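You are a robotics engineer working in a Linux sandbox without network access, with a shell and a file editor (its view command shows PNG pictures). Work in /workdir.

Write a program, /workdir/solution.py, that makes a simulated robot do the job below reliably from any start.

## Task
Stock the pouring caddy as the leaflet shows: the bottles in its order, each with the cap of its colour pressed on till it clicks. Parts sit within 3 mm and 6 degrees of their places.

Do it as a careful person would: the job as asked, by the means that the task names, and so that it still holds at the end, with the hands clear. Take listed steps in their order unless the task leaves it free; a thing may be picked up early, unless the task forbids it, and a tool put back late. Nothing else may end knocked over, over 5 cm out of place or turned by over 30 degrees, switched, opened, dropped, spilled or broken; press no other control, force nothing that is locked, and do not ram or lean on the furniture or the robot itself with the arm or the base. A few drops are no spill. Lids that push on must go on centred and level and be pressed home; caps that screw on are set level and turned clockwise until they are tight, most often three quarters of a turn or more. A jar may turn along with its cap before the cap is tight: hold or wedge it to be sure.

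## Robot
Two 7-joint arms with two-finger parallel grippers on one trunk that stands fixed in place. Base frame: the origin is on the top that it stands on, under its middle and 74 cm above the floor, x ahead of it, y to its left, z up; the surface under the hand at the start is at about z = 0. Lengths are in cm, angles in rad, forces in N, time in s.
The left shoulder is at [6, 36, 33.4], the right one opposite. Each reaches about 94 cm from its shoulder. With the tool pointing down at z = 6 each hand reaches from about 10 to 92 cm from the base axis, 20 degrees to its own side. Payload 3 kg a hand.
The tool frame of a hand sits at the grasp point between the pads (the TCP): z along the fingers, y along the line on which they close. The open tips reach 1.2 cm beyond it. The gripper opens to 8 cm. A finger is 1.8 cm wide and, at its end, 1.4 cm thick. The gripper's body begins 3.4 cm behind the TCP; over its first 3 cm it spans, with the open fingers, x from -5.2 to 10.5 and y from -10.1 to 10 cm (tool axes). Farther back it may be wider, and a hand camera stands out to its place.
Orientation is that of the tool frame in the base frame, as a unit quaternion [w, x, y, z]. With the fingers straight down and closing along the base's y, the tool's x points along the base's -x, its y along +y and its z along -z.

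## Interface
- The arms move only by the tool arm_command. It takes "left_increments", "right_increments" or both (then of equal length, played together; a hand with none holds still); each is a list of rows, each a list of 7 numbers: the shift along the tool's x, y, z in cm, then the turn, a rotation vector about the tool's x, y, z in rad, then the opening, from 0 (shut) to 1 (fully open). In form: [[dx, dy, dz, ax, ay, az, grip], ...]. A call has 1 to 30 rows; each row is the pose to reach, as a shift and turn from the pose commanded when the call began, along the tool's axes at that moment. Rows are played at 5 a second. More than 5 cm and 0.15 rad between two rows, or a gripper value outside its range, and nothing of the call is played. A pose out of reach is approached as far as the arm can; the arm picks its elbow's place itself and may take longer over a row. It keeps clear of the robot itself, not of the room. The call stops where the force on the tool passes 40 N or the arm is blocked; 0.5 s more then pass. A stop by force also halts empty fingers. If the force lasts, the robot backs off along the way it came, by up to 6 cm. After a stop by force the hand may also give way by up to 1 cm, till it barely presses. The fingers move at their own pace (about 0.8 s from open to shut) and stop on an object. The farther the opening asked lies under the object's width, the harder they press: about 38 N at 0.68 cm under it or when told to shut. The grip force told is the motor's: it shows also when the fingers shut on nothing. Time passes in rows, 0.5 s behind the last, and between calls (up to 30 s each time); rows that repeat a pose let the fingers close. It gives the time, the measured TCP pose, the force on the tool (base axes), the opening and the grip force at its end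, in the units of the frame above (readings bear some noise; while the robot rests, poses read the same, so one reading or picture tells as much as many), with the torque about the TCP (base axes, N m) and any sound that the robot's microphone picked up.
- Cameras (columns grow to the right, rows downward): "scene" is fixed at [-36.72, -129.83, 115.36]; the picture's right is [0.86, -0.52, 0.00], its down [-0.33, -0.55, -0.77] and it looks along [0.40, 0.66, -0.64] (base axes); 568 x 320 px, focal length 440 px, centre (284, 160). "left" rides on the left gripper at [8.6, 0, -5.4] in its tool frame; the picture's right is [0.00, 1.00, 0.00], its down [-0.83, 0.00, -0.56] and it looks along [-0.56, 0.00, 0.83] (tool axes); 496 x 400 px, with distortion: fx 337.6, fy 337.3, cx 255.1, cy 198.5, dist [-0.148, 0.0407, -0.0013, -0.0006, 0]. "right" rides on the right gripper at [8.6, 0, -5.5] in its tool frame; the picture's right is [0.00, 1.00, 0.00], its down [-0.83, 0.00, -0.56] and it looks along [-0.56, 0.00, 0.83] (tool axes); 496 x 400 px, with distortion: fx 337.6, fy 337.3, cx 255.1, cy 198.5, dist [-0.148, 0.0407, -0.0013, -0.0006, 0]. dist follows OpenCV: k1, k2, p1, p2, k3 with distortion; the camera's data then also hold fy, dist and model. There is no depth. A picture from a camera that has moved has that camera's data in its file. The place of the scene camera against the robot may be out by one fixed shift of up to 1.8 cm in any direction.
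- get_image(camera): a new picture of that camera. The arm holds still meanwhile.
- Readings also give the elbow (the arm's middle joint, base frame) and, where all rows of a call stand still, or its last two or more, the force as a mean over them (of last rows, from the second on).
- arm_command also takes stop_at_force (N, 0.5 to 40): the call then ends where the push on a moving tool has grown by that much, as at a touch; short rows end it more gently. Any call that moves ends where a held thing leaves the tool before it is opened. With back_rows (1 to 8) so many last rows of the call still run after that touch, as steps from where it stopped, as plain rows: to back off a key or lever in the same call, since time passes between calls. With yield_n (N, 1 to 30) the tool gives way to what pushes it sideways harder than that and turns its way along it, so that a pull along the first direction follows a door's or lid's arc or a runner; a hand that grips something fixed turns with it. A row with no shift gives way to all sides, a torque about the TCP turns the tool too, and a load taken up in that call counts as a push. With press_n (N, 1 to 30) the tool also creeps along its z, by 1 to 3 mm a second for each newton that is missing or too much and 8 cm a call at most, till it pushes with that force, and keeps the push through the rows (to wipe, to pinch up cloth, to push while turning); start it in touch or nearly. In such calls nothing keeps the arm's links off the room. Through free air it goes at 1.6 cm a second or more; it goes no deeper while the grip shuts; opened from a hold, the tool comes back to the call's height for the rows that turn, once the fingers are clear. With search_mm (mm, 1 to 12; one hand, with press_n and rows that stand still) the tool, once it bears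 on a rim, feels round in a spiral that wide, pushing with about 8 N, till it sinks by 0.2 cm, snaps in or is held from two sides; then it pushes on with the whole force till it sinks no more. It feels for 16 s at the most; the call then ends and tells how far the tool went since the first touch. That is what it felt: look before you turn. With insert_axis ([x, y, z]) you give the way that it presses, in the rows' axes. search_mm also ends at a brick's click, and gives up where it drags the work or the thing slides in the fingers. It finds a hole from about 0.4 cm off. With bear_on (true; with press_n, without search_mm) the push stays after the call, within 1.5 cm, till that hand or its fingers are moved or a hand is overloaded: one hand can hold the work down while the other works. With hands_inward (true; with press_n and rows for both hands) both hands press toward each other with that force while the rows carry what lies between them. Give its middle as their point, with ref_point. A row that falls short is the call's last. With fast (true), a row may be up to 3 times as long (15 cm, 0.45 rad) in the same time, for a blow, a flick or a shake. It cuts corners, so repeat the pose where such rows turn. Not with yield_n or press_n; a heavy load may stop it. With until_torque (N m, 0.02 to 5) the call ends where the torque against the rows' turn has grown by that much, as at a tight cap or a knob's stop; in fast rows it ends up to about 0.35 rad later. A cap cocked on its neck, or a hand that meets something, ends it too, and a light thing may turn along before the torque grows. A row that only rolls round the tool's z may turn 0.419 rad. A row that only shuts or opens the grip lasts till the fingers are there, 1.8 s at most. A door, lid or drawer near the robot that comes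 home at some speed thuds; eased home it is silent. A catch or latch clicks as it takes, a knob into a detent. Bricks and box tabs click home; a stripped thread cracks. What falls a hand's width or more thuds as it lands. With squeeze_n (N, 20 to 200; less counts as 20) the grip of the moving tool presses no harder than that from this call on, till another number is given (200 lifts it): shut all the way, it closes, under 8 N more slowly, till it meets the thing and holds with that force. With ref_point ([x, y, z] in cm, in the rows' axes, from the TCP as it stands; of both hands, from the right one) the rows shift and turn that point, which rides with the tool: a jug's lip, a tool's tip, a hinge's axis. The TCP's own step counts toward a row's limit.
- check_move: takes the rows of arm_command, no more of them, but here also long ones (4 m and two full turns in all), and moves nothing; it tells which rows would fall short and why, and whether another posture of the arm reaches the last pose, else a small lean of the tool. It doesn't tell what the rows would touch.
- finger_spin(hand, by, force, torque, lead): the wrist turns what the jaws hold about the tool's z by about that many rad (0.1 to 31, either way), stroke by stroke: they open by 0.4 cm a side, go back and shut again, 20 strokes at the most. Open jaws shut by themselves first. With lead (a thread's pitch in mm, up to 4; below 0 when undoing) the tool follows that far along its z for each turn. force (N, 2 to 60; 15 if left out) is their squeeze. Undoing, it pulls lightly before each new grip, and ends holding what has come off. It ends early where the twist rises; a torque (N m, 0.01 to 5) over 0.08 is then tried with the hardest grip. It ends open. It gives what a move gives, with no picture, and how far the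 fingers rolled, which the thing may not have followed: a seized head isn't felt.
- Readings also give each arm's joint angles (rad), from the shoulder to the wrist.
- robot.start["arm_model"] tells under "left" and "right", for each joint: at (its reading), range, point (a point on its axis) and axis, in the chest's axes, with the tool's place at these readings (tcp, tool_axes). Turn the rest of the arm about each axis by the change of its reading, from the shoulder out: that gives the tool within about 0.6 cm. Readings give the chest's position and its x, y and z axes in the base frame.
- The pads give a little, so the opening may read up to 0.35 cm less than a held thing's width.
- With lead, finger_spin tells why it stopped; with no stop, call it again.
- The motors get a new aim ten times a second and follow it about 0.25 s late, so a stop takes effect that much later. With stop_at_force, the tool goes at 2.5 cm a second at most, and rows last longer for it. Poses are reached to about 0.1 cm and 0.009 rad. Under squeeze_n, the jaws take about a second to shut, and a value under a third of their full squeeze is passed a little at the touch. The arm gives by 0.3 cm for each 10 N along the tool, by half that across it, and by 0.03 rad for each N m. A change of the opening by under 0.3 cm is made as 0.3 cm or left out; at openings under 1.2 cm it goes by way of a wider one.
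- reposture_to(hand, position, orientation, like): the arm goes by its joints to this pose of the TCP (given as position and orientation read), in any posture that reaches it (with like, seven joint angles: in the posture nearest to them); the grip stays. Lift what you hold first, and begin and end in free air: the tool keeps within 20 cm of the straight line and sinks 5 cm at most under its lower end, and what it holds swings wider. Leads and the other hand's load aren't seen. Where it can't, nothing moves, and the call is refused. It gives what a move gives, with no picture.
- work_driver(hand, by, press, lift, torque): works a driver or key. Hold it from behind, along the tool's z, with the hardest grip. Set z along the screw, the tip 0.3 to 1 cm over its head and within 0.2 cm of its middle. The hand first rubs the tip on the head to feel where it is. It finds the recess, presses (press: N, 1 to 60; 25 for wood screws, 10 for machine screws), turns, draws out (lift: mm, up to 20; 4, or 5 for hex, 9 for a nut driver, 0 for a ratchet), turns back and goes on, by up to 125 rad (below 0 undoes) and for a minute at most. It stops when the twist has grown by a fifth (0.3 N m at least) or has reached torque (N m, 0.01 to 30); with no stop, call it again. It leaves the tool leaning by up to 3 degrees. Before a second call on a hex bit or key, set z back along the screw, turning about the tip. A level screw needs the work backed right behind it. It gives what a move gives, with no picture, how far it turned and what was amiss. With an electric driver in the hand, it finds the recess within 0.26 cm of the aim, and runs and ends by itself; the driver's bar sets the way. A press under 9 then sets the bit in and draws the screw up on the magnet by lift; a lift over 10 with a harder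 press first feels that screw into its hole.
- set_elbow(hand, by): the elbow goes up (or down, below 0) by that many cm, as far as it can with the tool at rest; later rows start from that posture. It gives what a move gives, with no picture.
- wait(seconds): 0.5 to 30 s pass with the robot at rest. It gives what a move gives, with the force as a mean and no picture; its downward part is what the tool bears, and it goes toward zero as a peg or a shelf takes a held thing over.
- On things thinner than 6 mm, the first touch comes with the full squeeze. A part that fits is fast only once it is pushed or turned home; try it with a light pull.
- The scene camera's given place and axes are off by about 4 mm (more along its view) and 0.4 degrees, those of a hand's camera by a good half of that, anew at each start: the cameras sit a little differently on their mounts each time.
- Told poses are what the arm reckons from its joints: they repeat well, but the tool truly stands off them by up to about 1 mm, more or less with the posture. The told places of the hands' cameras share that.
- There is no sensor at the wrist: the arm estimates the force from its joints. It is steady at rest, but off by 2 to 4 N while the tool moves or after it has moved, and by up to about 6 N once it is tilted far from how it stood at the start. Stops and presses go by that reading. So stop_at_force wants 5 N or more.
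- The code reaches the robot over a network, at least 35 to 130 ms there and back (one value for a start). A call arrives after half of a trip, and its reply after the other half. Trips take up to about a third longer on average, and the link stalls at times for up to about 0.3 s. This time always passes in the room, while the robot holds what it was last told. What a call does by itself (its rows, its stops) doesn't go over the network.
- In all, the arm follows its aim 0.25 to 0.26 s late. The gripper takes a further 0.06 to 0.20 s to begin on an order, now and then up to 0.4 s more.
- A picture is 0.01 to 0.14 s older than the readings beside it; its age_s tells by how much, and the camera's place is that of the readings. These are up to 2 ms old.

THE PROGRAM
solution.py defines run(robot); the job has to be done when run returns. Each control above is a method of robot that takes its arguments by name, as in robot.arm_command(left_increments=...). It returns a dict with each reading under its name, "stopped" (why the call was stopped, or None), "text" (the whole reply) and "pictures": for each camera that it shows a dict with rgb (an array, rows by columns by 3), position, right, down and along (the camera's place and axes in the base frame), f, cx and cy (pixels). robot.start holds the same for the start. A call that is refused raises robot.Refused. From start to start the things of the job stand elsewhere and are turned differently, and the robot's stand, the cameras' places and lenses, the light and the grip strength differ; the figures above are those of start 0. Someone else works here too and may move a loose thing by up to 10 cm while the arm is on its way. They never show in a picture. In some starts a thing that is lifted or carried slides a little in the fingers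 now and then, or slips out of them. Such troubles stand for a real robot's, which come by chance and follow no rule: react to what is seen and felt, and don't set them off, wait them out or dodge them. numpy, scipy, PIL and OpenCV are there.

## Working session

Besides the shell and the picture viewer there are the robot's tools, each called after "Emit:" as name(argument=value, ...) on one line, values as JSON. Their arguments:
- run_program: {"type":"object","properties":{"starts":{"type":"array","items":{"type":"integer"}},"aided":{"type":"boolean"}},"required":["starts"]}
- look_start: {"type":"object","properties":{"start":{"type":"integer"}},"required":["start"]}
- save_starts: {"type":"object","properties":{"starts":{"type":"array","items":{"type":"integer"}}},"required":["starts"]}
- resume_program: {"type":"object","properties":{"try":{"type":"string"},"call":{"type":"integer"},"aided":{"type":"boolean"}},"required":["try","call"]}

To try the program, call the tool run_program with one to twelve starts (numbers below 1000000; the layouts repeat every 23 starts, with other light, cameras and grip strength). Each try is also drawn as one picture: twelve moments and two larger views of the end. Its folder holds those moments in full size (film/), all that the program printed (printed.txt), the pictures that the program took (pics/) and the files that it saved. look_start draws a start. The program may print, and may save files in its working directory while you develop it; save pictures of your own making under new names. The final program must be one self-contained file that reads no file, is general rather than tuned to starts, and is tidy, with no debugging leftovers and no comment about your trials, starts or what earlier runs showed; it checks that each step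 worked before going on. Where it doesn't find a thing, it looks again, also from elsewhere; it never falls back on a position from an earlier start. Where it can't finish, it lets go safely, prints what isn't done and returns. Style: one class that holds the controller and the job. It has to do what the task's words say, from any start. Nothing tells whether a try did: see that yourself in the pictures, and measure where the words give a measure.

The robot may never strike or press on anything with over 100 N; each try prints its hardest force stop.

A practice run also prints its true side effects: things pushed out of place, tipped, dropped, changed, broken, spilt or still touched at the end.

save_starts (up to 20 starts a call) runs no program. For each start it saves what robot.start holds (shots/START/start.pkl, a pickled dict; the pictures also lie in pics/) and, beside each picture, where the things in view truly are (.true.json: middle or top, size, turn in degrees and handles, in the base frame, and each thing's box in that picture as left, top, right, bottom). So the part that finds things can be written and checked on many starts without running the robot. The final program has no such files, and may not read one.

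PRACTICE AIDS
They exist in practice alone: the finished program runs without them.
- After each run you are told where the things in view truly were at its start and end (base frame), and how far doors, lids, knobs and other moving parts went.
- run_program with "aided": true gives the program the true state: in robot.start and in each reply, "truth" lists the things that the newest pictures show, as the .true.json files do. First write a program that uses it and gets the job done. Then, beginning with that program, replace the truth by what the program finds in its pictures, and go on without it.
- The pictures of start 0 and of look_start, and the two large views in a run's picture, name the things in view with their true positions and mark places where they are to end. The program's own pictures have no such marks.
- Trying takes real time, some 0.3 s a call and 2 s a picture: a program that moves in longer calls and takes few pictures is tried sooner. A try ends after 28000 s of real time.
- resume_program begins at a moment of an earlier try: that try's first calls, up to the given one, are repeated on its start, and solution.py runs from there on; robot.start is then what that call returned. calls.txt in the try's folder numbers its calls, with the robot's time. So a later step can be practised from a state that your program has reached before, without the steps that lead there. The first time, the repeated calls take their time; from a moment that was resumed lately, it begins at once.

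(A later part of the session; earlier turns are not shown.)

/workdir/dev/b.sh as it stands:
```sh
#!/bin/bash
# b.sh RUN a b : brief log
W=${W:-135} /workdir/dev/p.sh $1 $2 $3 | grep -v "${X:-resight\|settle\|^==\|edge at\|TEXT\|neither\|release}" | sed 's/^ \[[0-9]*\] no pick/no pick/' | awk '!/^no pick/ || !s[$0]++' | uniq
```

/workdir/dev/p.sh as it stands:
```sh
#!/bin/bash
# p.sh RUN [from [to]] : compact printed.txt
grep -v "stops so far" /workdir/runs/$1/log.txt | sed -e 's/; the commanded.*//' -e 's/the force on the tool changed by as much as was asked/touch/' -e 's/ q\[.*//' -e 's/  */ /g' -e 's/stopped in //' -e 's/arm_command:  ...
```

Emit:
run_program(starts=[108,92,114,96,131,137], aided=true)

```text
start 108: the program ran to its end; ended at 1844 s after 1148 calls; force stops 0; side effects: none; picture: runs/032_start108/film.png
truly, at the start (base frame, cm): pouring caddy middle [31.6, -2.2, 2.1], turned -89.0 degrees; red paint bottle middle [18.5, 14.3, 4.9], turned -104.0 degrees; orange paint bottle middle [44.0, 16.2, 4.9], turned -33.0 degrees; yellow paint bottle middle [22.0, 34.3, 4.9], turned -106.0 degrees; green paint bottle middle [11.3, 1.0, 4.9], turned -139.0 degrees; blue paint bottle middle [5.0, 14.4, 4.9], turned -9.0 degrees; purple paint bottle middle [36.9, 33.5, 4.9], turned -49.0 degrees; split cup middle [41.2, -31.4, 2.5], turned 148.0 degrees; cup divider middle [44.7, 5.6, 3.8], turned -92.0 degrees; cup divider middle [44.5, 0.6, 3.8], turned -92.0 degrees; measuring cup middle [17.0, -24.8, 2.4], turned -146.0 degrees; flower strainer middle [8.1, -21.1, 2.7], turned 103.0 degrees; small black canvas middle [43.2, -44.9, 0.9], turned 164.0 degrees; red spout cap middle [24.8, -33.2, 0.9], turned -2.0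 degrees; orange spout cap middle [33.1, -32.6, 0.9], turned -159.0 degrees; yellow spout cap middle [25.0, -26.2, 0.9], turned -160.0 degrees
truly, at the end (base frame, cm): pouring caddy middle [31.6, -2.2, 2.1], turned -89.0 degrees; red paint bottle middle [35.5, 6.0, 6.0], turned 153.0 degrees; orange paint bottle middle [36.0, -10.2, 6.0], turned -46.0 degrees; yellow paint bottle middle [35.7, 0.6, 6.0], turned -127.0 degrees; green paint bottle middle [35.4, 11.5, 6.0], turned 174.0 degrees; blue paint bottle middle [36.1, -15.5, 6.0], turned -129.0 degrees; purple paint bottle middle [35.9, -4.8, 6.0], turned -32.0 degrees; split cup middle [27.8, 9.5, 3.6], turned 91.0 degrees; cup divider middle [27.9, 8.2, 4.8], turned 92.0 degrees; paint stirrer middle [30.3, -17.7, 6.9], turned -88.0 degrees; cup divider middle [27.8, 10.8, 4.8], turned 91.0 degrees; paint stirrer middle [26.8, -17.8, 6.9], turned -88.0 degrees; measuring cup middle [28.1, 1.4, 3.5], turned 65.0 degrees; flower strainer middle [28.3, -5.5, 3.8], turned 166.0 degrees; small black canvas middle [28.5, -12.3, 4.0], turned 91.0 degrees; red spout cap middle [35.5, 6.0, 10.3], turned 46.0 degrees
not done: []
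END calls 1148 t=1844 real=1843 cpu=221

start 92: the program ran to its end; ended at 1337 s after 890 calls; force stops 0; side effects: none; picture: runs/032_start92/film.png
truly, at the start (base frame, cm): pouring caddy middle [30.7, -13.7, 2.1], turned -90.0 degrees; red paint bottle middle [39.9, 11.0, 4.9], turned 43.0 degrees; orange paint bottle middle [15.9, 25.6, 4.9], turned 33.0 degrees; green paint bottle middle [23.1, 21.8, 4.9], turned -37.0 degrees; blue paint bottle middle [50.0, 13.9, 4.9], turned -147.0 degrees; purple paint bottle middle [46.5, 5.3, 4.9], turned -58.0 degrees; split cup middle [36.5, -40.5, 2.5], turned -97.0 degrees; cup divider middle [46.3, -6.3, 3.8], turned -92.0 degrees; paint stirrer middle [46.0, -16.1, 6.3], turned -2.0 degrees; cup divider middle [46.2, -11.3, 3.8], turned -92.0 degrees; paint stirrer middle [45.9, -21.1, 6.3], turned -2.0 degrees; measuring cup middle [22.9, -36.1, 2.4], turned 179.0 degrees; flower strainer middle [36.5, -51.3, 2.7], turned 116.0 degrees; small black canvas middle [49.7, -40.7, 0.9], turned 44.0 degrees; red spout cap middle [17.6, -36.5, 0.9], turned -107.0 degrees; orange spout cap middle [45.7, -26.6, 0.9], turned -130.0 degrees
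truly, at the end (base frame, cm): pouring caddy middle [30.8, -13.6, 2.1], turned -91.0 degrees; red paint bottle middle [35.0, -5.7, 6.0], turned 73.0 degrees; orange paint bottle middle [34.8, -21.8, 6.0], turned 62.0 degrees; yellow paint bottle middle [35.0, -10.9, 6.0], turned -75.0 degrees; green paint bottle middle [35.0, -0.2, 6.0], turned -53.0 degrees; blue paint bottle middle [34.8, -27.1, 6.0], turned -162.0 degrees; purple paint bottle middle [34.9, -16.3, 6.0], turned -73.0 degrees; split cup middle [27.4, -1.8, 3.6], turned -91.0 degrees; cup divider middle [27.4, -3.1, 4.8], turned -91.0 degrees; paint stirrer middle [29.1, -29.1, 6.9], turned -91.0 degrees; cup divider middle [27.4, -0.5, 4.8], turned -91.0 degrees; paint stirrer middle [25.4, -29.1, 6.9], turned -91.0 degrees; measuring cup middle [27.4, -10.0, 3.5], turned -134.0 degrees; flower strainer middle [27.3, -16.8, 3.8], turned -170.0 degrees; small black canvas middle [27.2, -23.6, 4.0], turned -1.0 degrees; red spout cap middle [35.0, -5.7, 10.3], turned -8.0 degrees
not done: []
END calls 890 t=1337 real=1463 cpu=211

start 114: the program ran to its end; ended at 1328 s after 884 calls; force stops 0; side effects: none; picture: runs/032_start114/film.png
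truly, at the start (base frame, cm): pouring caddy middle [31.0, 47.0, 2.1], turned -90.0 degrees; red paint bottle middle [20.4, 48.0, 4.9], turned 1.0 degrees; orange paint bottle middle [41.5, 70.9, 4.9], turned 34.0 degrees; yellow paint bottle middle [10.0, 81.4, 4.9], turned 109.0 degrees; green paint bottle middle [27.5, 76.7, 4.9], turned -146.0 degrees; blue paint bottle middle [11.1, 68.8, 4.9], turned -119.0 degrees; purple paint bottle middle [40.6, 81.1, 4.9], turned 49.0 degrees; split cup middle [30.9, 13.2, 2.5], turned 29.0 degrees; cup divider middle [44.6, 55.7, 3.8], turned -77.0 degrees; paint stirrer middle [46.9, 46.2, 6.3], turned 13.0 degrees; cup divider middle [45.8, 50.8, 3.8], turned -77.0 degrees; paint stirrer middle [48.1, 41.3, 6.3], turned 13.0 degrees; measuring cup middle [18.2, 26.1, 2.4], turned -141.0 degrees; flower strainer middle [44.2, 7.4, 2.7], turned -12.0 degrees; small black canvas middle [47.1, 30.5, 0.9], turned 33.0 degrees; red spout cap middle [9.1, 23.9, 0.9], turned 137.0 degrees
truly, at the end (base frame, cm): pouring caddy middle [31.0, 47.0, 2.1], turned -90.0 degrees; red paint bottle middle [35.2, 55.2, 6.0], turned -75.0 degrees; orange paint bottle middle [35.2, 38.8, 6.0], turned 19.0 degrees; yellow paint bottle middle [35.2, 49.7, 6.0], turned 79.0 degrees; green paint bottle middle [35.3, 60.5, 6.0], turned -161.0 degrees; blue paint bottle middle [35.1, 33.6, 6.0], turned 105.0 degrees; purple paint bottle middle [35.1, 44.3, 6.0], turned 64.0 degrees; split cup middle [27.6, 58.8, 3.6], turned 90.0 degrees; cup divider middle [27.6, 57.5, 4.8], turned 90.0 degrees; paint stirrer middle [29.3, 31.6, 6.9], turned -90.0 degrees; cup divider middle [27.7, 60.1, 4.8], turned -90.0 degrees; paint stirrer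 middle [25.5, 31.5, 6.9], turned 90.0 degrees; measuring cup middle [27.7, 50.6, 3.5], turned 98.0 degrees; flower strainer middle [27.6, 43.9, 3.8], turned 108.0 degrees; small black canvas middle [27.6, 37.0, 4.0], turned 180.0 degrees; red spout cap middle [35.2, 55.2, 10.3], turned -37.0 degrees
not done: []
END calls 884 t=1328 real=1372 cpu=146

start 96: the program ran to its end; ended at 1548 s after 1054 calls; force stops 0; side effects: none; picture: runs/032_start96/film.png
truly, at the start (base frame, cm): pouring caddy middle [30.5, 26.1, 2.1], turned -95.0 degrees; red paint bottle middle [44.8, 60.7, 4.9], turned 131.0 degrees; orange paint bottle middle [45.7, 69.5, 4.9], turned 157.0 degrees; yellow paint bottle middle [24.5, 50.6, 4.9], turned -39.0 degrees; green paint bottle middle [34.6, 48.8, 4.9], turned -92.0 degrees; blue paint bottle middle [16.7, 50.4, 4.9], turned 155.0 degrees; purple paint bottle middle [11.1, 60.2, 4.9], turned -132.0 degrees; split cup middle [38.0, -9.6, 2.5], turned -107.0 degrees; cup divider middle [46.9, 37.0, 3.8], turned -89.0 degrees; paint stirrer middle [47.0, 27.2, 6.3], turned 1.0 degrees; cup divider middle [46.9, 32.0, 3.8], turned -89.0 degrees; paint stirrer middle [47.1, 22.2, 6.3], turned 1.0 degrees; measuring cup middle [25.7, 1.9, 2.4], turned 10.0 degrees; flower strainer middle [61.0, 0.5, 2.7], turned 81.0 degrees; small black canvas middle [46.8, 13.8, 0.9], turned -148.0 degrees; red spout cap middle [20.7, -7.0, 0.9], turned -128.0 degrees
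truly, at the end (base frame, cm): pouring caddy middle [30.5, 26.1, 2.1], turned -95.0 degrees; red paint bottle middle [35.3, 33.9, 6.0], turned 112.0 degrees; orange paint bottle middle [34.0, 17.8, 6.0], turned 17.0 degrees; yellow paint bottle middle [34.8, 28.6, 6.0], turned -118.0 degrees; green paint bottle middle [35.7, 39.2, 6.0], turned -111.0 degrees; purple paint bottle middle [34.3, 23.1, 6.0], turned 118.0 degrees; split cup middle [28.0, 38.1, 3.6], turned -94.0 degrees; cup divider middle [27.9, 36.8, 4.8], turned 86.0 degrees; paint stirrer middle [27.6, 10.8, 6.9], turned 85.0 degrees; cup divider middle [28.2, 39.4, 4.8], turned -94.0 degrees; paint stirrer middle [24.1, 11.1, 6.9], turned 85.0 degrees; flower strainer middle [26.8, 23.3, 3.8], turned 61.0 degrees; small black canvas middle [26.2, 16.5, 4.0], turned 175.0 degrees; red spout cap middle [35.3, 33.9, 10.3], turned -27.0 degrees; green spout cap middle [35.7, 39.2, 10.3], turned 77.0 degrees; purple spout cap middle [34.3, 23.1, 10.3], turned -12.0 degrees
not done: []
END calls 1054 t=1548 real=1636 cpu=155

start 131: the program ran to its end; ended at 1355 s after 916 calls; force stops 0; side effects: none; picture: runs/032_start131/film.png
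truly, at the start (base frame, cm): pouring caddy middle [31.6, -2.2, 2.1], turned -89.0 degrees; red paint bottle middle [18.5, 14.3, 4.9], turned -104.0 degrees; orange paint bottle middle [44.0, 16.2, 4.9], turned -33.0 degrees; yellow paint bottle middle [22.0, 34.3, 4.9], turned -106.0 degrees; green paint bottle middle [11.3, 1.0, 4.9], turned -139.0 degrees; blue paint bottle middle [5.0, 14.4, 4.9], turned -9.0 degrees; purple paint bottle middle [36.9, 33.5, 4.9], turned -49.0 degrees; split cup middle [41.2, -31.4, 2.5], turned 148.0 degrees; cup divider middle [44.7, 5.6, 3.8], turned -92.0 degrees; cup divider middle [44.5, 0.6, 3.8], turned -92.0 degrees; measuring cup middle [17.0, -24.8, 2.4], turned -146.0 degrees; flower strainer middle [8.1, -21.1, 2.7], turned 103.0 degrees; small black canvas middle [43.2, -44.9, 0.9], turned 164.0 degrees; red spout cap middle [24.8, -33.2, 0.9], turned -2.0 degrees; orange spout cap middle [33.1, -32.6, 0.9], turned -159.0 degrees; yellow spout cap middle [25.0, -26.2, 0.9], turned -160.0 degrees
truly, at the end (base frame, cm): pouring caddy middle [31.6, -2.2, 2.1], turned -89.0 degrees; red paint bottle middle [35.6, 6.0, 6.0], turned -147.0 degrees; orange paint bottle middle [35.9, -10.2, 6.0], turned -46.0 degrees; yellow paint bottle middle [35.6, 0.6, 6.0], turned -149.0 degrees; green paint bottle middle [35.5, 11.3, 6.0], turned -167.0 degrees; blue paint bottle middle [36.0, -15.5, 6.0], turned -69.0 degrees; purple paint bottle middle [35.8, -4.8, 6.0], turned -138.0 degrees; split cup middle [27.9, 9.5, 3.6], turned 91.0 degrees; cup divider middle [27.9, 8.2, 4.8], turned 91.0 degrees; paint stirrer middle [30.4, -17.7, 6.9], turned -89.0 degrees; cup divider middle [27.9, 10.8, 4.8], turned 91.0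 degrees; paint stirrer middle [26.7, -17.8, 6.9], turned -88.0 degrees; measuring cup middle [28.2, 1.4, 3.5], turned 65.0 degrees; flower strainer middle [28.2, -5.4, 3.8], turned 165.0 degrees; small black canvas middle [28.5, -12.2, 4.0], turned 1.0 degrees; red spout cap middle [35.6, 6.0, 10.3], turned 49.0 degrees
not done: []
END calls 916 t=1354 real=1379 cpu=124

start 137: the program ran to its end; ended at 1395 s after 954 calls; force stops 0; side effects: none; picture: runs/032_start137/film.png
truly, at the start (base frame, cm): pouring caddy middle [31.0, 47.0, 2.1], turned -90.0 degrees; red paint bottle middle [20.4, 48.0, 4.9], turned 1.0 degrees; orange paint bottle middle [41.5, 70.9, 4.9], turned 34.0 degrees; yellow paint bottle middle [10.0, 81.4, 4.9], turned 109.0 degrees; green paint bottle middle [27.5, 76.7, 4.9], turned -146.0 degrees; blue paint bottle middle [11.1, 68.8, 4.9], turned -119.0 degrees; purple paint bottle middle [40.6, 81.1, 4.9], turned 49.0 degrees; split cup middle [30.9, 13.2, 2.5], turned 29.0 degrees; cup divider middle [44.6, 55.7, 3.8], turned -77.0 degrees; paint stirrer middle [46.9, 46.2, 6.3], turned 13.0 degrees; cup divider middle [45.8, 50.8, 3.8], turned -77.0 degrees; paint stirrer middle [48.1, 41.3, 6.3], turned 13.0 degrees; measuring cup middle [18.2, 26.1, 2.4], turned -141.0 degrees; flower strainer middle [44.2, 7.4, 2.7], turned -12.0 degrees; small black canvas middle [47.1, 30.5, 0.9], turned 33.0 degrees; red spout cap middle [9.1, 23.9, 0.9], turned 137.0 degrees
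truly, at the end (base frame, cm): pouring caddy middle [31.0, 47.0, 2.1], turned -90.0 degrees; red paint bottle middle [35.2, 55.1, 6.0], turned -74.0 degrees; orange paint bottle middle [35.1, 38.9, 6.0], turned 19.0 degrees; yellow paint bottle middle [35.1, 49.8, 6.0], turned 79.0 degrees; green paint bottle middle [35.1, 60.5, 6.0], turned -161.0 degrees; blue paint bottle middle [35.1, 33.6, 6.0], turned 120.0 degrees; purple paint bottle middle [35.1, 44.4, 6.0], turned 64.0 degrees; split cup middle [27.5, 58.9, 3.6], turned 90.0 degrees; cup divider middle [27.5, 57.6, 4.8], turned -90.0 degrees; paint stirrer middle [29.4, 31.6, 6.9], turned -90.0 degrees; cup divider middle [27.5, 60.2, 4.8], turned -90.0 degrees; paint stirrer middle [25.8, 31.5, 6.9], turned 90.0 degrees; measuring cup middle [27.5, 50.6, 3.5], turned 128.0 degrees; flower strainer middle [27.5, 43.8, 3.8], turned 109.0 degrees; small black canvas middle [27.6, 37.1, 4.0], turned -180.0 degrees; red spout cap middle [35.2, 55.1, 10.3], turned -49.0 degrees
not done: []
END calls 954 t=1395 real=1436 cpu=142
```

```bash
cd /workdir; python3 dev/sb.py 032; for f in src/10_geometry.py src/30_kit.py; do cat $f; done
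```

```text
start92 
start96 
start108 [48] green bottle: it EMPTY | [75] green bottle: it had to be dragged free x2 | [149] green bottle: row 5 (right hand): the force on the tool changed by as much as was as | [258] yellow bottle: it does not go in x3 | [713] THUD | [713] orange cap: stopped (left hand): the held thing left the tool | [878] THUD | [878] white split cup: it EMPTY
start114 [524] blue cap: row 7 (left hand): the held thing left the tool
start131 [567] blue cap: the right arm has not reached its posture
start137 [906] birch stirrer: it does not go in
"""Stocks the pouring caddy as its leaflet shows.

Lengths are in cm, angles in rad, forces in N. A pose is a 4 x 4 matrix. The file has four
layers: rigid motions and solids, the arms' geometry, the kit's shapes with the vision that
fits them to pictures, and the class that drives the robot through the job.
"""
import itertools
from collections import defaultdict, namedtuple
from contextlib import suppress
from dataclasses import dataclass, field, replace
from functools import cached_property, lru_cache

import cv2
import numpy as np
from scipy import ndimage
from scipy.spatial.transform import Rotation

# ------------------------------------------------------------------ rigid motions and solids

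UP = np.array([0.0, 0.0, 1.0])


def shift(x=0.0, y=0.0, z=0.0):
    pose = np.eye(4)
    pose[:3, 3] = x, y, z
    return pose


def shifts(vectors):
    """The poses of an array of shifts."""
    poses = np.tile(np.eye(4), np.shape(vectors)[:-1] + (1, 1))
    poses[..., :3, 3] = vectors
    return poses


def turn(axis, angle):
    """A turn about "x", "y" or "z"; an array of angles gives an array of poses."""
    i, j = {"x": (1, 2), "y": (2, 0), "z": (0, 1)}[axis]
    pose = np.tile(np.eye(4), np.shape(angle) + (1, 1))
    pose[..., i, i] = pose[..., j, j] = np.cos(angle)
    pose[..., j, i] = np.sin(angle)
    pose[..., i, j] = -np.sin(angle)
    return pose


def motion(six):
    """The pose of a shift and a rotation vector; rows of them give an array of poses."""
    six = np.array(six, float)
    pose = shifts(six[..., :3])
    pose[..., :3, :3] = Rotation.from_rotvec(six[..., 3:]).as_matrix()
    return pose


def six_of(pose):
    return np.r_[pose[:3, 3], Rotation.from_matrix(pose[:3, :3]).as_rotvec()]


def inverse(pose):
    return np.linalg.inv(pose)


def carry(pose, points):
    """Points moved by a pose, or by each of an array of poses."""
    return np.asarray(points, float) @ np.swapaxes(pose[..., :3, :3], -1, -2) + pose[..., None, :3, 3]


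def norm(vectors):
    return np.linalg.norm(vectors, axis=-1)


def unit(vectors):
    return vectors / np.maximum(norm(vectors), 1e-9)[..., None]


def around(count):
    return np.arange(count) * 2 * np.pi / count


def heading(vector):
    return np.arctan2(vector[1], vector[0])


def lean(pose):
    """The angle between a pose's z and the vertical."""
    return np.arccos(np.clip(pose[..., 2, 2], -1, 1))


# A box, or a cylinder about its z, grown all round by pad.
Solid = namedtuple("Solid", "pose half round pad", defaults=(False, 0.0))


def box(low, high, pose=np.eye(4)):
    low, high = np.array(low, float), np.array(high, float)
    return Solid(pose @ shift(*(low + high) / 2), (high - low) / 2)


def drum(radius, low, high, pose=np.eye(4)):
    return box((-radius, -radius, low), (radius, radius, high), pose)._replace(round=True)


def floor_at(level):
    return box((-200, -200, -50), (200, 200, level))


def balls(spheres):
    return [Solid(shift(*sphere[:3]), np.zeros(3), False, sphere[3]) for sphere in spheres]


def sphere_gap(centres, radii, others, other_radii):
    """For each row the least gap between two sets of spheres."""
    squares = (centres ** 2).sum(2)[:, :, None] + (others ** 2).sum(2)[:, None] - 2 * centres @ np.swapaxes(others, 1, 2)
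    return (np.sqrt(np.abs(squares)) - radii[:, None] - other_radii).min((1, 2), initial=Solids.FAR)


class Solids:
    """A set of solids that answers distance and line-of-sight questions."""
    FAR = 5.0

    def __init__(self, solids):
        poses, self.half, self.round, self.pad = (np.array(column) for column in zip(*solids))
        self.axes, self.middle = poses[:, :3, :3], poses[:, :3, 3]
        self.bound = norm(self.half) + self.pad

    def room(self, centres, radii):
        """The least gap to the solids, up to FAR, for each row of spheres."""
        if centres.size > 40000 and len(centres) > 1:
            return np.concatenate([self.room(half, radii) for half in np.array_split(centres, 2)])
        points = centres.reshape(-1, 3)
        radii = np.broadcast_to(radii, centres.shape[:-1]).ravel()
        apart = (points ** 2).sum(1)[:, None] + (self.middle ** 2).sum(1) - 2 * points @ self.middle.T
        i, j = np.nonzero(apart < (radii[:, None] + self.bound + self.FAR) ** 2)
        local = np.abs(np.einsum("nab,na->nb", self.axes[j], points[i] - self.middle[j]))
        out = local - self.half[j]
        is_round = self.round[j]
        out[is_round, 0] = norm(local[is_round, :2]) - self.half[j[is_round], 0]
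        out[is_round, 1] = -99.0
        gaps = norm(np.maximum(out, 0)) + np.minimum(out.max(1), 0) - self.pad[j] - radii[i]
        least = np.full(len(centres), self.FAR)
        np.minimum.at(least, i // centres.shape[1], gaps)
        return least

    def hide(self, eye, points, grow=0.0):
        """Which points the solids hide from the eye."""
        rays = points - eye
        to_middle = self.middle - eye
        along = np.clip(rays @ to_middle.T / (rays ** 2).sum(1)[:, None], 0, 1)
        miss = (to_middle ** 2).sum(1) - 2 * along * (rays @ to_middle.T) + along ** 2 * (rays ** 2).sum(1)[:, None]
        i, j = np.nonzero(miss < (self.bound + grow) ** 2)
        start = np.einsum("nab,na->nb", self.axes[j], -to_middle[j])
        way = np.einsum("nab,na->nb", self.axes[j], rays[i]) + 1e-9
        half = self.half[j] + (self.pad[j] + grow)[:, None]
        ends = np.sort([(-half - start) / way, (half - start) / way], axis=0)
        enter, leave = np.maximum(ends[0].max(1), 0), np.minimum(ends[1].min(1), 1)
        nearest = np.clip(-(start * way)[:, :2].sum(1) / (way[:, :2] ** 2).sum(1), enter, leave)
        off_axis = norm(start[:, :2] + nearest[:, None] * way[:, :2])
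        hit = (enter < leave) & (~self.round[j] | (off_axis < half[:, 0]))
        return np.bincount(i[hit], minlength=len(points)) > 0


# ----------------------------------------------------------------------------------- the kit

# A convex piece of a thing's outline. Its colour gates the search for its edges ("own" is the
# thing's colour); light is +1 or -1 if it is known to be lighter or darker than what is around it.
Part = namedtuple("Part", "points colour light", defaults=("own", 0))
# A way to hold a thing: the tool's pose in the thing's frame and the width between the pads.
# In a loose grip the thing may twist, so that is good only for taking it to a handier place.
Grip = namedtuple("Grip", "pose width cost loose", defaults=(False,))
# A hollow thing has the same outline in so many poses turned about its y. Its mouth tells them apart:
# the points on its rim are lighter by more than shade than those inside or, with none given, than the table.
Mouth = namedtuple("Mouth", "twins rim inside shade", defaults=(0.15,))
ROUND = 24
UPRIGHT, ON_SIDE, ON_FACE, ON_HEAD = np.eye(4), turn("y", -np.pi / 2), turn("x", np.pi / 2), turn("y", np.pi)
ACROSS = turn("z", np.pi / 2)


def lathe(*profile, at=(0, 0)):
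    return np.array([(at[0] + r * np.cos(a), at[1] + r * np.sin(a), z) for r, z in profile for a in around(32)])


def block(width, depth, *heights, at=(0, 0)):
    return np.array([(at[0] + i * width / 2, at[1] + j * depth / 2, z) for i in (-1, 1) for j in (-1, 1) for z in heights])


def border(width, depth, height):
    """Points round a rectangle."""
    ring = lathe((1, 0))
    return ring / np.abs(ring).max(1, keepdims=True) * (width / 2, depth / 2, 0) + height * UP


def blade(*profile):
    """A 3 mm plate in the xz plane, from half widths and heights."""
    return np.array([(i * half, j * 0.15, z) for half, z in profile for i in (-1, 1) for j in (-1, 1)])


def grips(width, *ways, cost=0.0, frame=UPRIGHT):
    """Grips that close along y, from (tilt in degrees toward x, TCP x, TCP z), each with the camera on either side."""
    return [Grip(frame @ shift(x, 0, z) @ turn("y", np.radians(tilt)) @ DOWN @ turn("z", side), width, cost + min(abs(tilt) / 15, 3))
            for tilt, x, z in ways for side in (0, np.pi)]


def all_round(width, *spots, frame=UPRIGHT):
    """Grips on each of the spots (x, z), tilted from above to below."""
    return grips(width, *((tilt, x, z) for tilt in range(0, 181, 15) for x, z in spots), cost=2, frame=frame)


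def edge_grips(width, *heights):
    """Grips across a plate at those heights, so shallow that the fingertips' lowest corners stay clear of what it lies on."""
    ways = [(tilt, 1.2 * np.sin(a) + 0.9 * abs(np.cos(a)) - 0.09, z + 1.2 * np.cos(a) - 0.9 * np.sin(a) * np.sign(90 - tilt))
            for tilt in (10, 25, 40, 45, 52, 60, 90, 120, 135) for a in [np.radians(tilt)] for z in heights]
    return grips(width, *ways, cost=2, frame=ACROSS)


def opening_for(grip):
    return max(grip.width + 0.9, 1.3)


def is_over_table(tools, grip):
    """In which of the tool poses the hand points downward and is clear of the table."""
    spheres = hand_spheres(opening_for(grip))
    return (tools[:, 2, 2] < -0.4) & ((carry(tools, spheres[:, :3])[..., 2] - spheres[:, 3]).min(1) > 0.05)


def with_load(spheres, thing, grip):
    own = thing.shape.spheres
    return np.vstack([spheres, np.c_[carry(inverse(grip.pose), own[:, :3]), own[:, 3]]])


@dataclass(frozen=True, eq=False)
class Shape:
    """A kind of thing, in a frame that stands on the middle of its foot as it does in the caddy."""
    name: str
    parts: list
    solids: list
    spins: int = 2       # Turns about z under which it looks the same.
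    grips: list = ()
    lies: list = (UPRIGHT,)  # How it can rest on a table, the usual way first.
    entry: float = 2.1   # Height over its seat at which it starts to slide in.
    drop: float = 0.5    # Height over its seat at which it may be let go.
    sure: float = 0.15   # Score from which a sighting of it counts,
    chance: float = 0.0  # and the score that stray edges may give it in its empty seat.
    spares: list = ()    # More grips, for when it has fallen over or is hemmed in.
    squeeze: int = 200
    lever: float = 9.0   # Gripped farther than this to the side of its middle, it pivots by its weight.
    corner: tuple = ()   # For sharp edges: x and y of the corner that goes in first, negated for a socket,
    cant: float = 0.7    # and how much lower than the far side that corner is held.
    mouth: Mouth = None

    @cached_property
    def points(self):
        return np.vstack([part.points for part in self.parts])

    @cached_property
    def middle(self):
        return (self.points.min(0) + self.points.max(0)) / 2

    @cached_property
    def radius(self):
        return norm(self.points - self.middle).max()

    @cached_property
    def clearing(self):
        """How far a hand goes straight up from it, or with it, before it may go sideways."""
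        return max(self.entry, 1.8) + 0.8

    @cached_property
    def probes(self):
        """Points spread through its first part."""
        points = self.parts[0].points
        return points[np.random.default_rng(0).integers(len(points), size=(60, 3))].mean(1)

    @cached_property
    def skin(self):
        """Its outermost points and some between them."""
        rng = np.random.default_rng(0)
        pairs, shares = self.points[rng.integers(len(self.points), size=(2, 120))], rng.uniform(size=(120, 1))
        return np.vstack([self.points[::1 + len(self.points) // 80], shares * pairs[0] + (1 - shares) * pairs[1]])

    @cached_property
    def turns(self):
        return turn("z", around(self.spins))

    @cached_property
    def spare_grips(self):
        """The spares in which the open hand is clear of the thing."""
        hands = [hand_spheres(opening_for(grip)) for grip in self.spares]
        return [grip for grip, hand in zip(self.spares, hands) if Solids(self.solids).room(carry(grip.pose[None], hand[:, :3]), hand[:, 3]) > 0.2]

    @cached_property
    def ways_in(self):
        """For each corner that can lead: that corner, and the poses over the rim that edge it in.

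        They are: canted above the opening, the corner dipped into it, the corner pressed against
        the opening's sides, upright, and centred.
        """
        ways, dip = [], 0.65 * self.cant
        for spin, side in itertools.product(self.turns[::max(self.spins // 12, 1)], (1, -1)):
            half = np.array([side * self.corner[0], self.corner[1], 0])
            corner, slope, outward = carry(spin, [half * np.sign(self.corner[0]), np.divide(
                self.cant / 2 * np.sign(self.corner[0]), half, out=np.zeros(3), where=half != 0), np.sign(half)])
            canted = shift(*corner) @ motion(np.r_[0, 0, 0, np.cross(UP, slope)]) @ shift(*-corner)
            steps = shifts([out * outward - depth * UP for out, depth in ((-0.3, -0.3), (-0.3, dip), (0.2, dip), (0.2, dip + 0.25), (0, dip + 0.45))])
            ways.append((corner, steps @ ([canted] * 3 + [UPRIGHT] * 2)))
        return ways

    @cached_property
    def rests(self):
        """Its poses on a table, with its middle over the origin."""
        centred = [pose @ shift(*-self.middle) for pose in self.lies]
        return [shift(z=-carry(pose, self.points)[:, 2].min()) @ pose for pose in centred]

    def best_rest(self, grip):
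        """The index of the first rest in which a hand with that grip is clear of the table."""
        return next((index for index, rest in enumerate(self.rests) if is_over_table(rest @ self.turns @ grip.pose, grip).any()), len(self.rests))

    @cached_property
    def spheres(self):
        half = self.points.max(0) - self.middle
        radius = half.min() if half.min() > 0.5 else 0.6
        spots = [np.linspace(radius - size, size - radius, int(np.ceil(size / radius - 0.1))) if size > 1.1 * radius else [0] for size in half]
        return np.array([(*self.middle + spot, 1.15 * radius + 0.1) for spot in itertools.product(*spots)])


ORDER = ("green", "red", "yellow", "purple", "orange", "blue")
DECK, FLOOR, RACK_TOP = 3.2, 1.1, 2.5
SURFACES = np.array([0, RACK_TOP, DECK])
PITCH = 5.4
WELLS = [(PITCH * (index - 2.5), 4.2) for index in range(6)]
POCKET, CUP_HOLE, STRAINER_HOLE, POST = (-11.8, -3.4), (-3.6, -3.4), (3.2, -3.4), (10.0, -3.4)
SLOTS = [(15.5, -1.6), (15.5, -5.2)]
RIBS = (-1.3, 1.3)
RACK_SLOTS = [shift(u, 0, 0.5) @ turn("z", np.pi / 2) for u in (-7.5, -2.5, 2.5, 7.5)]

CADDY = Shape(
    "caddy",
    [Part(block(35.6, 15, 0, DECK), light=-1), Part(block(35.6, 15, DECK), None), Part(block(3.18, 3.18, 4.2, at=POST), None, 1),
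     Part(block(7.94, 5.14, DECK, at=POCKET), None), *(Part(block(1.87, 0.42, DECK, at=at), None, -1) for at in SLOTS),
     *(Part(lathe((r, DECK), at=at), None) for at, r in [(CUP_HOLE, 1.96), (STRAINER_HOLE, 1.25)] + [(at, 1.85) for at in WELLS])],
    [box((x0, y0, 0), (x1, y1, top)) for x0, x1, y0, y1, top in (
        (-7.83, 17.8, -7.5, 7.5, DECK), (-17.8, -7, -0.83, 7.5, DECK), (-17.8, -7, -7.5, -5.97, DECK), (-17.8, -15.77, -7.5, 0, DECK),
        (-17.8, -7, -7.5, 0, FLOOR), (8.4, 11.6, -5, -1.8, 4.2))], spins=1, sure=0.3)
LEAFLET = Shape("leaflet", [Part(block(15, 42, 0, at=(7.5, 0)))], [box((0, -21.5, 0), (13, 21.5, 30.5), turn("y", np.pi / 6))])
RACK = Shape("rack", [Part(block(19, 6, RACK_TOP), None), Part(block(19, 6, 0, RACK_TOP), None, -1)],
             [box((-9.5, -3, 0), (9.5, 3, RACK_TOP))], spins=1)
BOTTLE = Shape(
    "bottle",
    [Part(lathe((1.7, 0), (1.8, 0.15), (1.8, 6.0), (1.65, 6.5), (1.2, 7.0))),
     Part(lathe((1.13, 7.0), (1.13, 8.0)), "white"), Part(lathe((0.48, 8.0), (0.2, 9.8)), "white")],
    [drum(1.8, 0, 6.4), drum(1.4, 6.4, 7), drum(1.13, 7, 8), drum(0.4, 8, 9.8)], ROUND,
    grips(2.26, (0, 0, 8.25), (20, 0.2, 8.45), (35, 0.4, 8.5)) + grips(3.6, (45, 0.3, 5.5), cost=1), [UPRIGHT, ON_SIDE], sure=0.11,
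    spares=grips(2.26, (50, 0.4, 8.4), (63, 0.4, 8.3), cost=2) + all_round(3.6, (0.3, 1.5), (0.3, 3.5), (0.3, 5.5)), squeeze=20, lever=3.0)
CAP = Shape(
    "cap", [Part(lathe((0.85, 0), (0.85, 2.15), (0.65, 2.4))), Part(lathe((0.85, 0), (0.85, 2.15)), None)], [drum(0.85, 0, 2.4)], ROUND,
    grips(1.7, (0, 0, 1.9), (45, 0.75, 1.55), (90, 0.5, 1.2), (122, 0.72, 0.2), (180, 0, 0.5)),
    [ON_SIDE, UPRIGHT, ON_HEAD], entry=1.8, drop=0, sure=0.29, mouth=Mouth(2, lathe((0.65, 0)), lathe((0.2, 0))))
SPLIT_CUP = Shape(
    "split cup", [Part(block(5, 7.8, 0, 5), None), Part(block(5, 7.8, 5), None, 1)],
    [box((-2.5, -3.9, 0), (2.5, 3.9, 0.3))] + [box(low, high, turn("z", side)) for side in (0, np.pi) for low, high in (
        ((2.2, -3.9, 0), (2.5, 3.9, 5)), ((-2.5, 3.6, 0), (2.5, 3.9, 5)))],
    grips=grips(0.3, (0, 0, 4.7), *((side * tilt, side * x, 4.9) for tilt, x in ((20, 0.4), (40, 0.8)) for side in (-1, 1)), frame=shift(y=3.75)),
    lies=[UPRIGHT, ON_SIDE, ON_FACE, ON_HEAD], sure=0.3, corner=(2.5, 3.9), mouth=Mouth(4, border(4.7, 7.5, 5), border(3.4, 6.2, 5)),
    spares=all_round(5, (0, 0.5), (0, 4.5), (2.9, 0.6), (2.9, 4.4), frame=ACROSS))
DIVIDER = Shape(
    "divider", [Part(blade((2.15, 0), (2.15, 4.9), (1.1, 6.6)))], [box((-2.15, -0.15, 0), (2.15, 0.15, 5.7)), box((-1.4, -0.15, 5.7), (1.4, 0.15, 6.6))],
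    grips=grips(0.3, (0, 0, 6.3)) + grips(0.3, (12, 2.2, 5.4), (18, 2.1, 5.6), (25, 2.0, 5.8), (35, 1.7, 6.1), cost=0.5),
    lies=[ON_FACE], entry=4.7, drop=3.5, corner=(2.15, 0), spares=edge_grips(4.3, 4.3))
STIRRER = Shape(
    "stirrer", [Part(block(1.8, 0.3, 0, 11.5), None)], [box((-0.9, -0.15, 0), (0.9, 0.15, 11.5))],
    grips=grips(0.3, *((tilt, 0, 10.6) for tilt in (0, 20, 40, 60))) + grips(1.8, (0, 0, 10.6), (20, 0, 10.6), (40, 0, 10.6), cost=2, frame=ACROSS),
    lies=[ON_FACE], sure=0.3, chance=0.42, corner=(0.9, 0), cant=0.6, spares=edge_grips(1.8, 10.5, 6.5, 1.0))
CANVAS = Shape(
    "canvas", [Part(block(5, 5, 0, 1.8), None, -1)], [box((-2.5, -2.5, 0), (2.5, 2.5, 1.8))], 4,
    grips(5, (0, 0, 1.45), (0, 1.2, 1.7), (20, 0, 1.7), (20, 1.2, 1.7), (35, 0.8, 1.7), (50, 0.8, 1.7)), [UPRIGHT, ON_SIDE, ON_HEAD],
    entry=1.0, drop=0, sure=0.2, corner=(-1.65, -1.65), cant=0.45, mouth=Mouth(2, border(4.1, 4.1, 0), np.zeros((0, 3)), -0.45),
    spares=all_round(5, (0, 0.3), (2.1, 0.3), (2.1, 1.5)), squeeze=30)
STRAINER = Shape(
    "strainer", [Part(lathe((2.4, 4.4), (2.4, 5.3))), Part(lathe((1.1, 0), (1.2, 0.2), (1.2, 2.4)))],
    [drum(1.2, 0, 2.6), drum(1.8, 2.6, 4.0), drum(2.4, 4.0, 5.3)], ROUND, grips(4.8, (0, 0, 5.1), (20, 0, 5.2), (35, 0, 5.2), (50, 0, 5.2)),
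    [UPRIGHT, turn("y", -1.29), turn("y", -2.0), ON_HEAD],  # Let go in the third way, it tips over into the second.
    spares=all_round(4.8, (0.2, 4.85)) + all_round(2.4, (0.2, 0.6)), squeeze=20)
MEASURING_CUP = Shape(
    "measuring cup", [Part(lathe((1.9, 0), (1.9, 4.8)))], [drum(1.9, 0, 4.8)], ROUND,
    grips(3.8, (0, 0, 4.4), (20, 0, 4.4), (35, 0, 4.4), (50, 0, 4.4)), [UPRIGHT, ON_SIDE, ON_HEAD],
    sure=0.2, corner=(1.9, 0), mouth=Mouth(2, lathe((1.76, 4.8)), lathe((1.2, 4.8)), 0.03),
    spares=all_round(3.8, (0.3, 0.4), (0.3, 2.4), (0.3, 4.4)), squeeze=20)
PLATES = (DIVIDER, STIRRER)
PAD_PROFILE = [(0.947, -0.589)] + [(0.377 + 0.57 * np.cos(a), 0.566 + 0.57 * np.sin(a)) for a in np.linspace(0, np.pi / 2, 5)]
PADS = Shape("open pads", [Part(np.array([(i * x, side * y, z) for x, z in PAD_PROFILE for i in (-1, 1) for y in (4.04, 4.91)]), None, -1)
                           for side in (-1, 1)], [])


@dataclass(eq=False)
class Thing:
    shape: Shape
    colour: str
    pose: np.ndarray = None   # None while it is lost or in a hand.
    host: "Thing" = None      # What it belongs in or on,
    seat: np.ndarray = None   # and where, in that thing's frame.
    base: "Thing" = None      # What it is in or on now.

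    def __str__(self):
        return f"{self.colour} {self.shape.name}"

    @property
    def middle(self):
        return carry(self.pose, [self.shape.middle])[0]

    @property
    def probes(self):
        return carry(self.pose, self.shape.probes)

    @property
    def solids(self):
        return [solid._replace(pose=self.pose @ solid.pose) for solid in self.shape.solids]

    @property
    def is_level(self):
        """Tells if it is taken to lie in one of its rests."""
        return np.isclose(np.array(self.shape.lies)[:, 2, 2], self.pose[2, 2], 0, 1e-6).any()

    @property
    def goal(self):
        return self.host.pose @ self.seat


def stock_list(caddy):
    """The things that go into the caddy, in the order of the leaflet's steps."""
    def thing(shape, colour, host, at, height, angle=0.0):
        return Thing(shape, colour, None, host, shift(*at, height) @ turn("z", angle))

    bottles = [thing(BOTTLE, colour, caddy, well, FLOOR) for colour, well in zip(ORDER, WELLS)]
    cup = thing(SPLIT_CUP, "white", caddy, POCKET, FLOOR, np.pi / 2)
    return [*bottles, *(thing(CAP, bottle.colour, bottle, (0, 0), 8.0) for bottle in bottles),
            cup, *(thing(DIVIDER, "teal", cup, (0, rib), 0.3) for rib in RIBS),
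            thing(CANVAS, "black", caddy, POST, DECK), thing(STRAINER, "pink", caddy, STRAINER_HOLE, FLOOR),
            thing(MEASURING_CUP, "sky", caddy, CUP_HOLE, FLOOR), *(thing(STIRRER, "birch", caddy, slot, FLOOR) for slot in SLOTS)]
```

View /workdir/runs/032_start108/film.png

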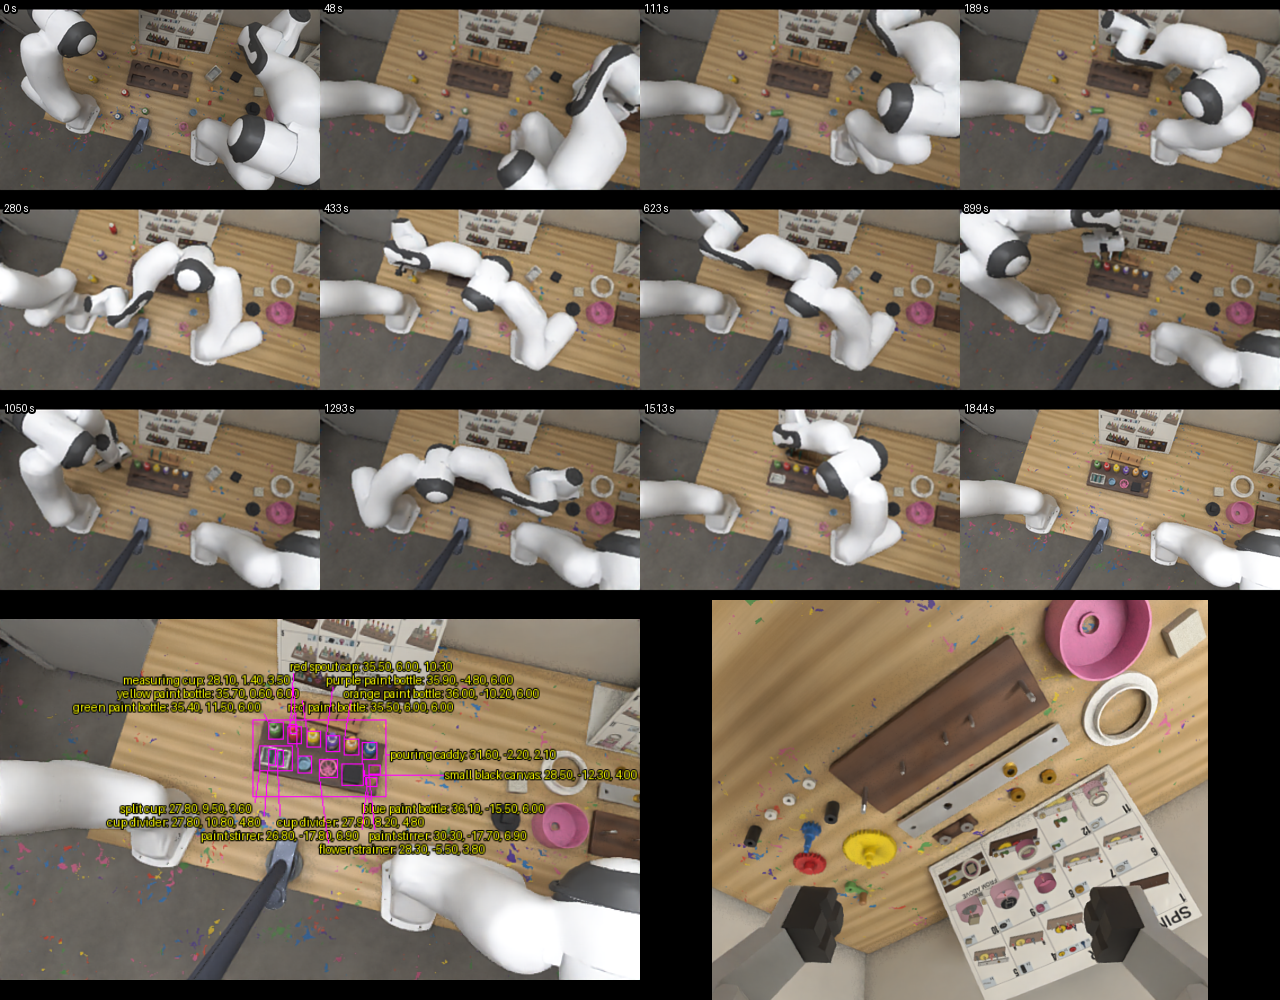

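```bash
cd /workdir; X='resight\|^==' W=170 bash dev/b.sh 032_start108 240 300 | head -60; echo ------; X='resight\|^==' W=250 bash dev/b.sh 032_start131 555 575 | head -30
```

```text
 [244] settle x0 miss [0.05 -0.03 0.08] rot [0.07 0.02 0.14] yellow bottle err [-0.01 -0. 0. ] tilt 0
 [246] put seat [35.67 0.73 1.1 ] cost 3.4
 [250] aim [0.12 0.16 0.19] gap 2.18 dgrip [0.12 0. 0.13] [0.09 -5.7 0.05] dhost [0.13 -0.08 0. ] yellow bottle err [0.2 0.03 0.31] tilt 0 brown caddy err [0.06 0.07 0. ]
 [253] aim [0.2 0.2 0.21] gap 2.18 dgrip [0. 0. 0.01] [-0.04 0.01 -0.04] dhost [-0. -0.02 0. ] yellow bottle err [0.15 0.05 0.28] tilt 5 brown caddy err [0.05 0.05 0. ] t
 [255] settle x1 miss [0.02 0.01 0.05] rot [0.28 0.28 0.11] 
 [256] STOP row 3 (right hand): touch
 [257] TEXT the right tool went since the first touch: [0.31, 0.34, -0.4]
 [258] STOP row 3 (right hand): touch
yellow bottle: the yellow bottle does not go in
 [259] put seat [35.8 0.64 1.1 ] cost 3.4
 [262] aim [0.09 0.15 0.15] gap 2.21 dgrip [0.19 -0.02 -0.34] [-0.03 2.12 -0.03] dhost [-0.02 0.03 0. ] yellow bottle err [0.34 0.01 0.15] tilt 12 brown caddy err [0.03 0
 [265] aim [0.14 0.14 0.14] gap 2.21 dgrip [-0. 0. -0.] [-0.03 -0.07 -0.03] dhost [0.02 -0.03 -0. ] yellow bottle err [0.43 0.02 0.23] tilt 10 brown caddy err [0.05 0.05 
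 [266] settle x0 miss [0.03 -0.02 -0.02] rot [0.05 -0.11 0.18] 
 [267] STOP row 3 (right hand): touch
 [268] TEXT the right tool went since the first touch: [-0.55, -0.02, 0.02]
 [269] STOP row 3 (right hand): touch
yellow bottle: the yellow bottle does not go in
 [270] put seat [35.79 0.65 1.1 ] cost 4.3
 [273] aim [0.14 0.14 0.14] gap 2.23 dgrip [-0. -0. -0.01] [-0.07 1.14 -0.06] dhost [0. 0.01 0. ] yellow bottle err [0.53 0.04 0.12] tilt 15 brown caddy err [0.05 0.06 0.
 [276] aim [0.14 0.14 0.14] gap 2.23 dgrip [-0. 0. -0.] [-0. 0.1 -0. ] dhost [0. -0.03 0. ] yellow bottle err [0.55 -0. 0.04] tilt 13 brown caddy err [0.06 0.03 0. ] tilt
 [281] settle x4 miss [0.12 -0.01 0. ] rot [0.14 0.04 0.05] 
 [282] STOP row 3 (right hand): touch
 [283] TEXT the right tool went since the first touch: [0.47, -0.44, -0.08]
 [284] STOP row 3 (right hand): touch
yellow bottle: the yellow bottle does not go in
 [285] put stopover [26. 23.74 0. ] cost 7.3
 [288] aim [0.06 0.11 0.11] gap 2.23 dgrip [-0.1 -0.01 0.04] [-0. 2.59 -0.01] dhost None yellow bottle err [0.8 0.48 -0.25] tilt 23 
 [291] aim [0.09 0.09 0.09] gap 2.23 dgrip [-0. -0. -0.01] [0.05 0.1 0.03] dhost None yellow bottle err [0.75 0.4 -0.17] tilt 21 
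 [292] settle x0 miss [0.05 -0.1 -0.08] rot [-0.25 -0.08 0.13] 
 [293] STOP row 5 (right hand): touch
 [293] release at [-9.83 23.11 -1.07] F [-1.9 -0.6 1.9]
------
 [557] REFUSED reposture_to it found no way there; nothing moved
 [561] REFUSED reposture_to it found no way there; nothing moved
 [563] REFUSED reposture_to it found no way there; nothing moved
 [565] REFUSED reposture_to it found no way there; nothing moved
 [567] REFUSED reposture_to it found no way there; nothing moved
blue cap: the right arm has not reached its posture
```

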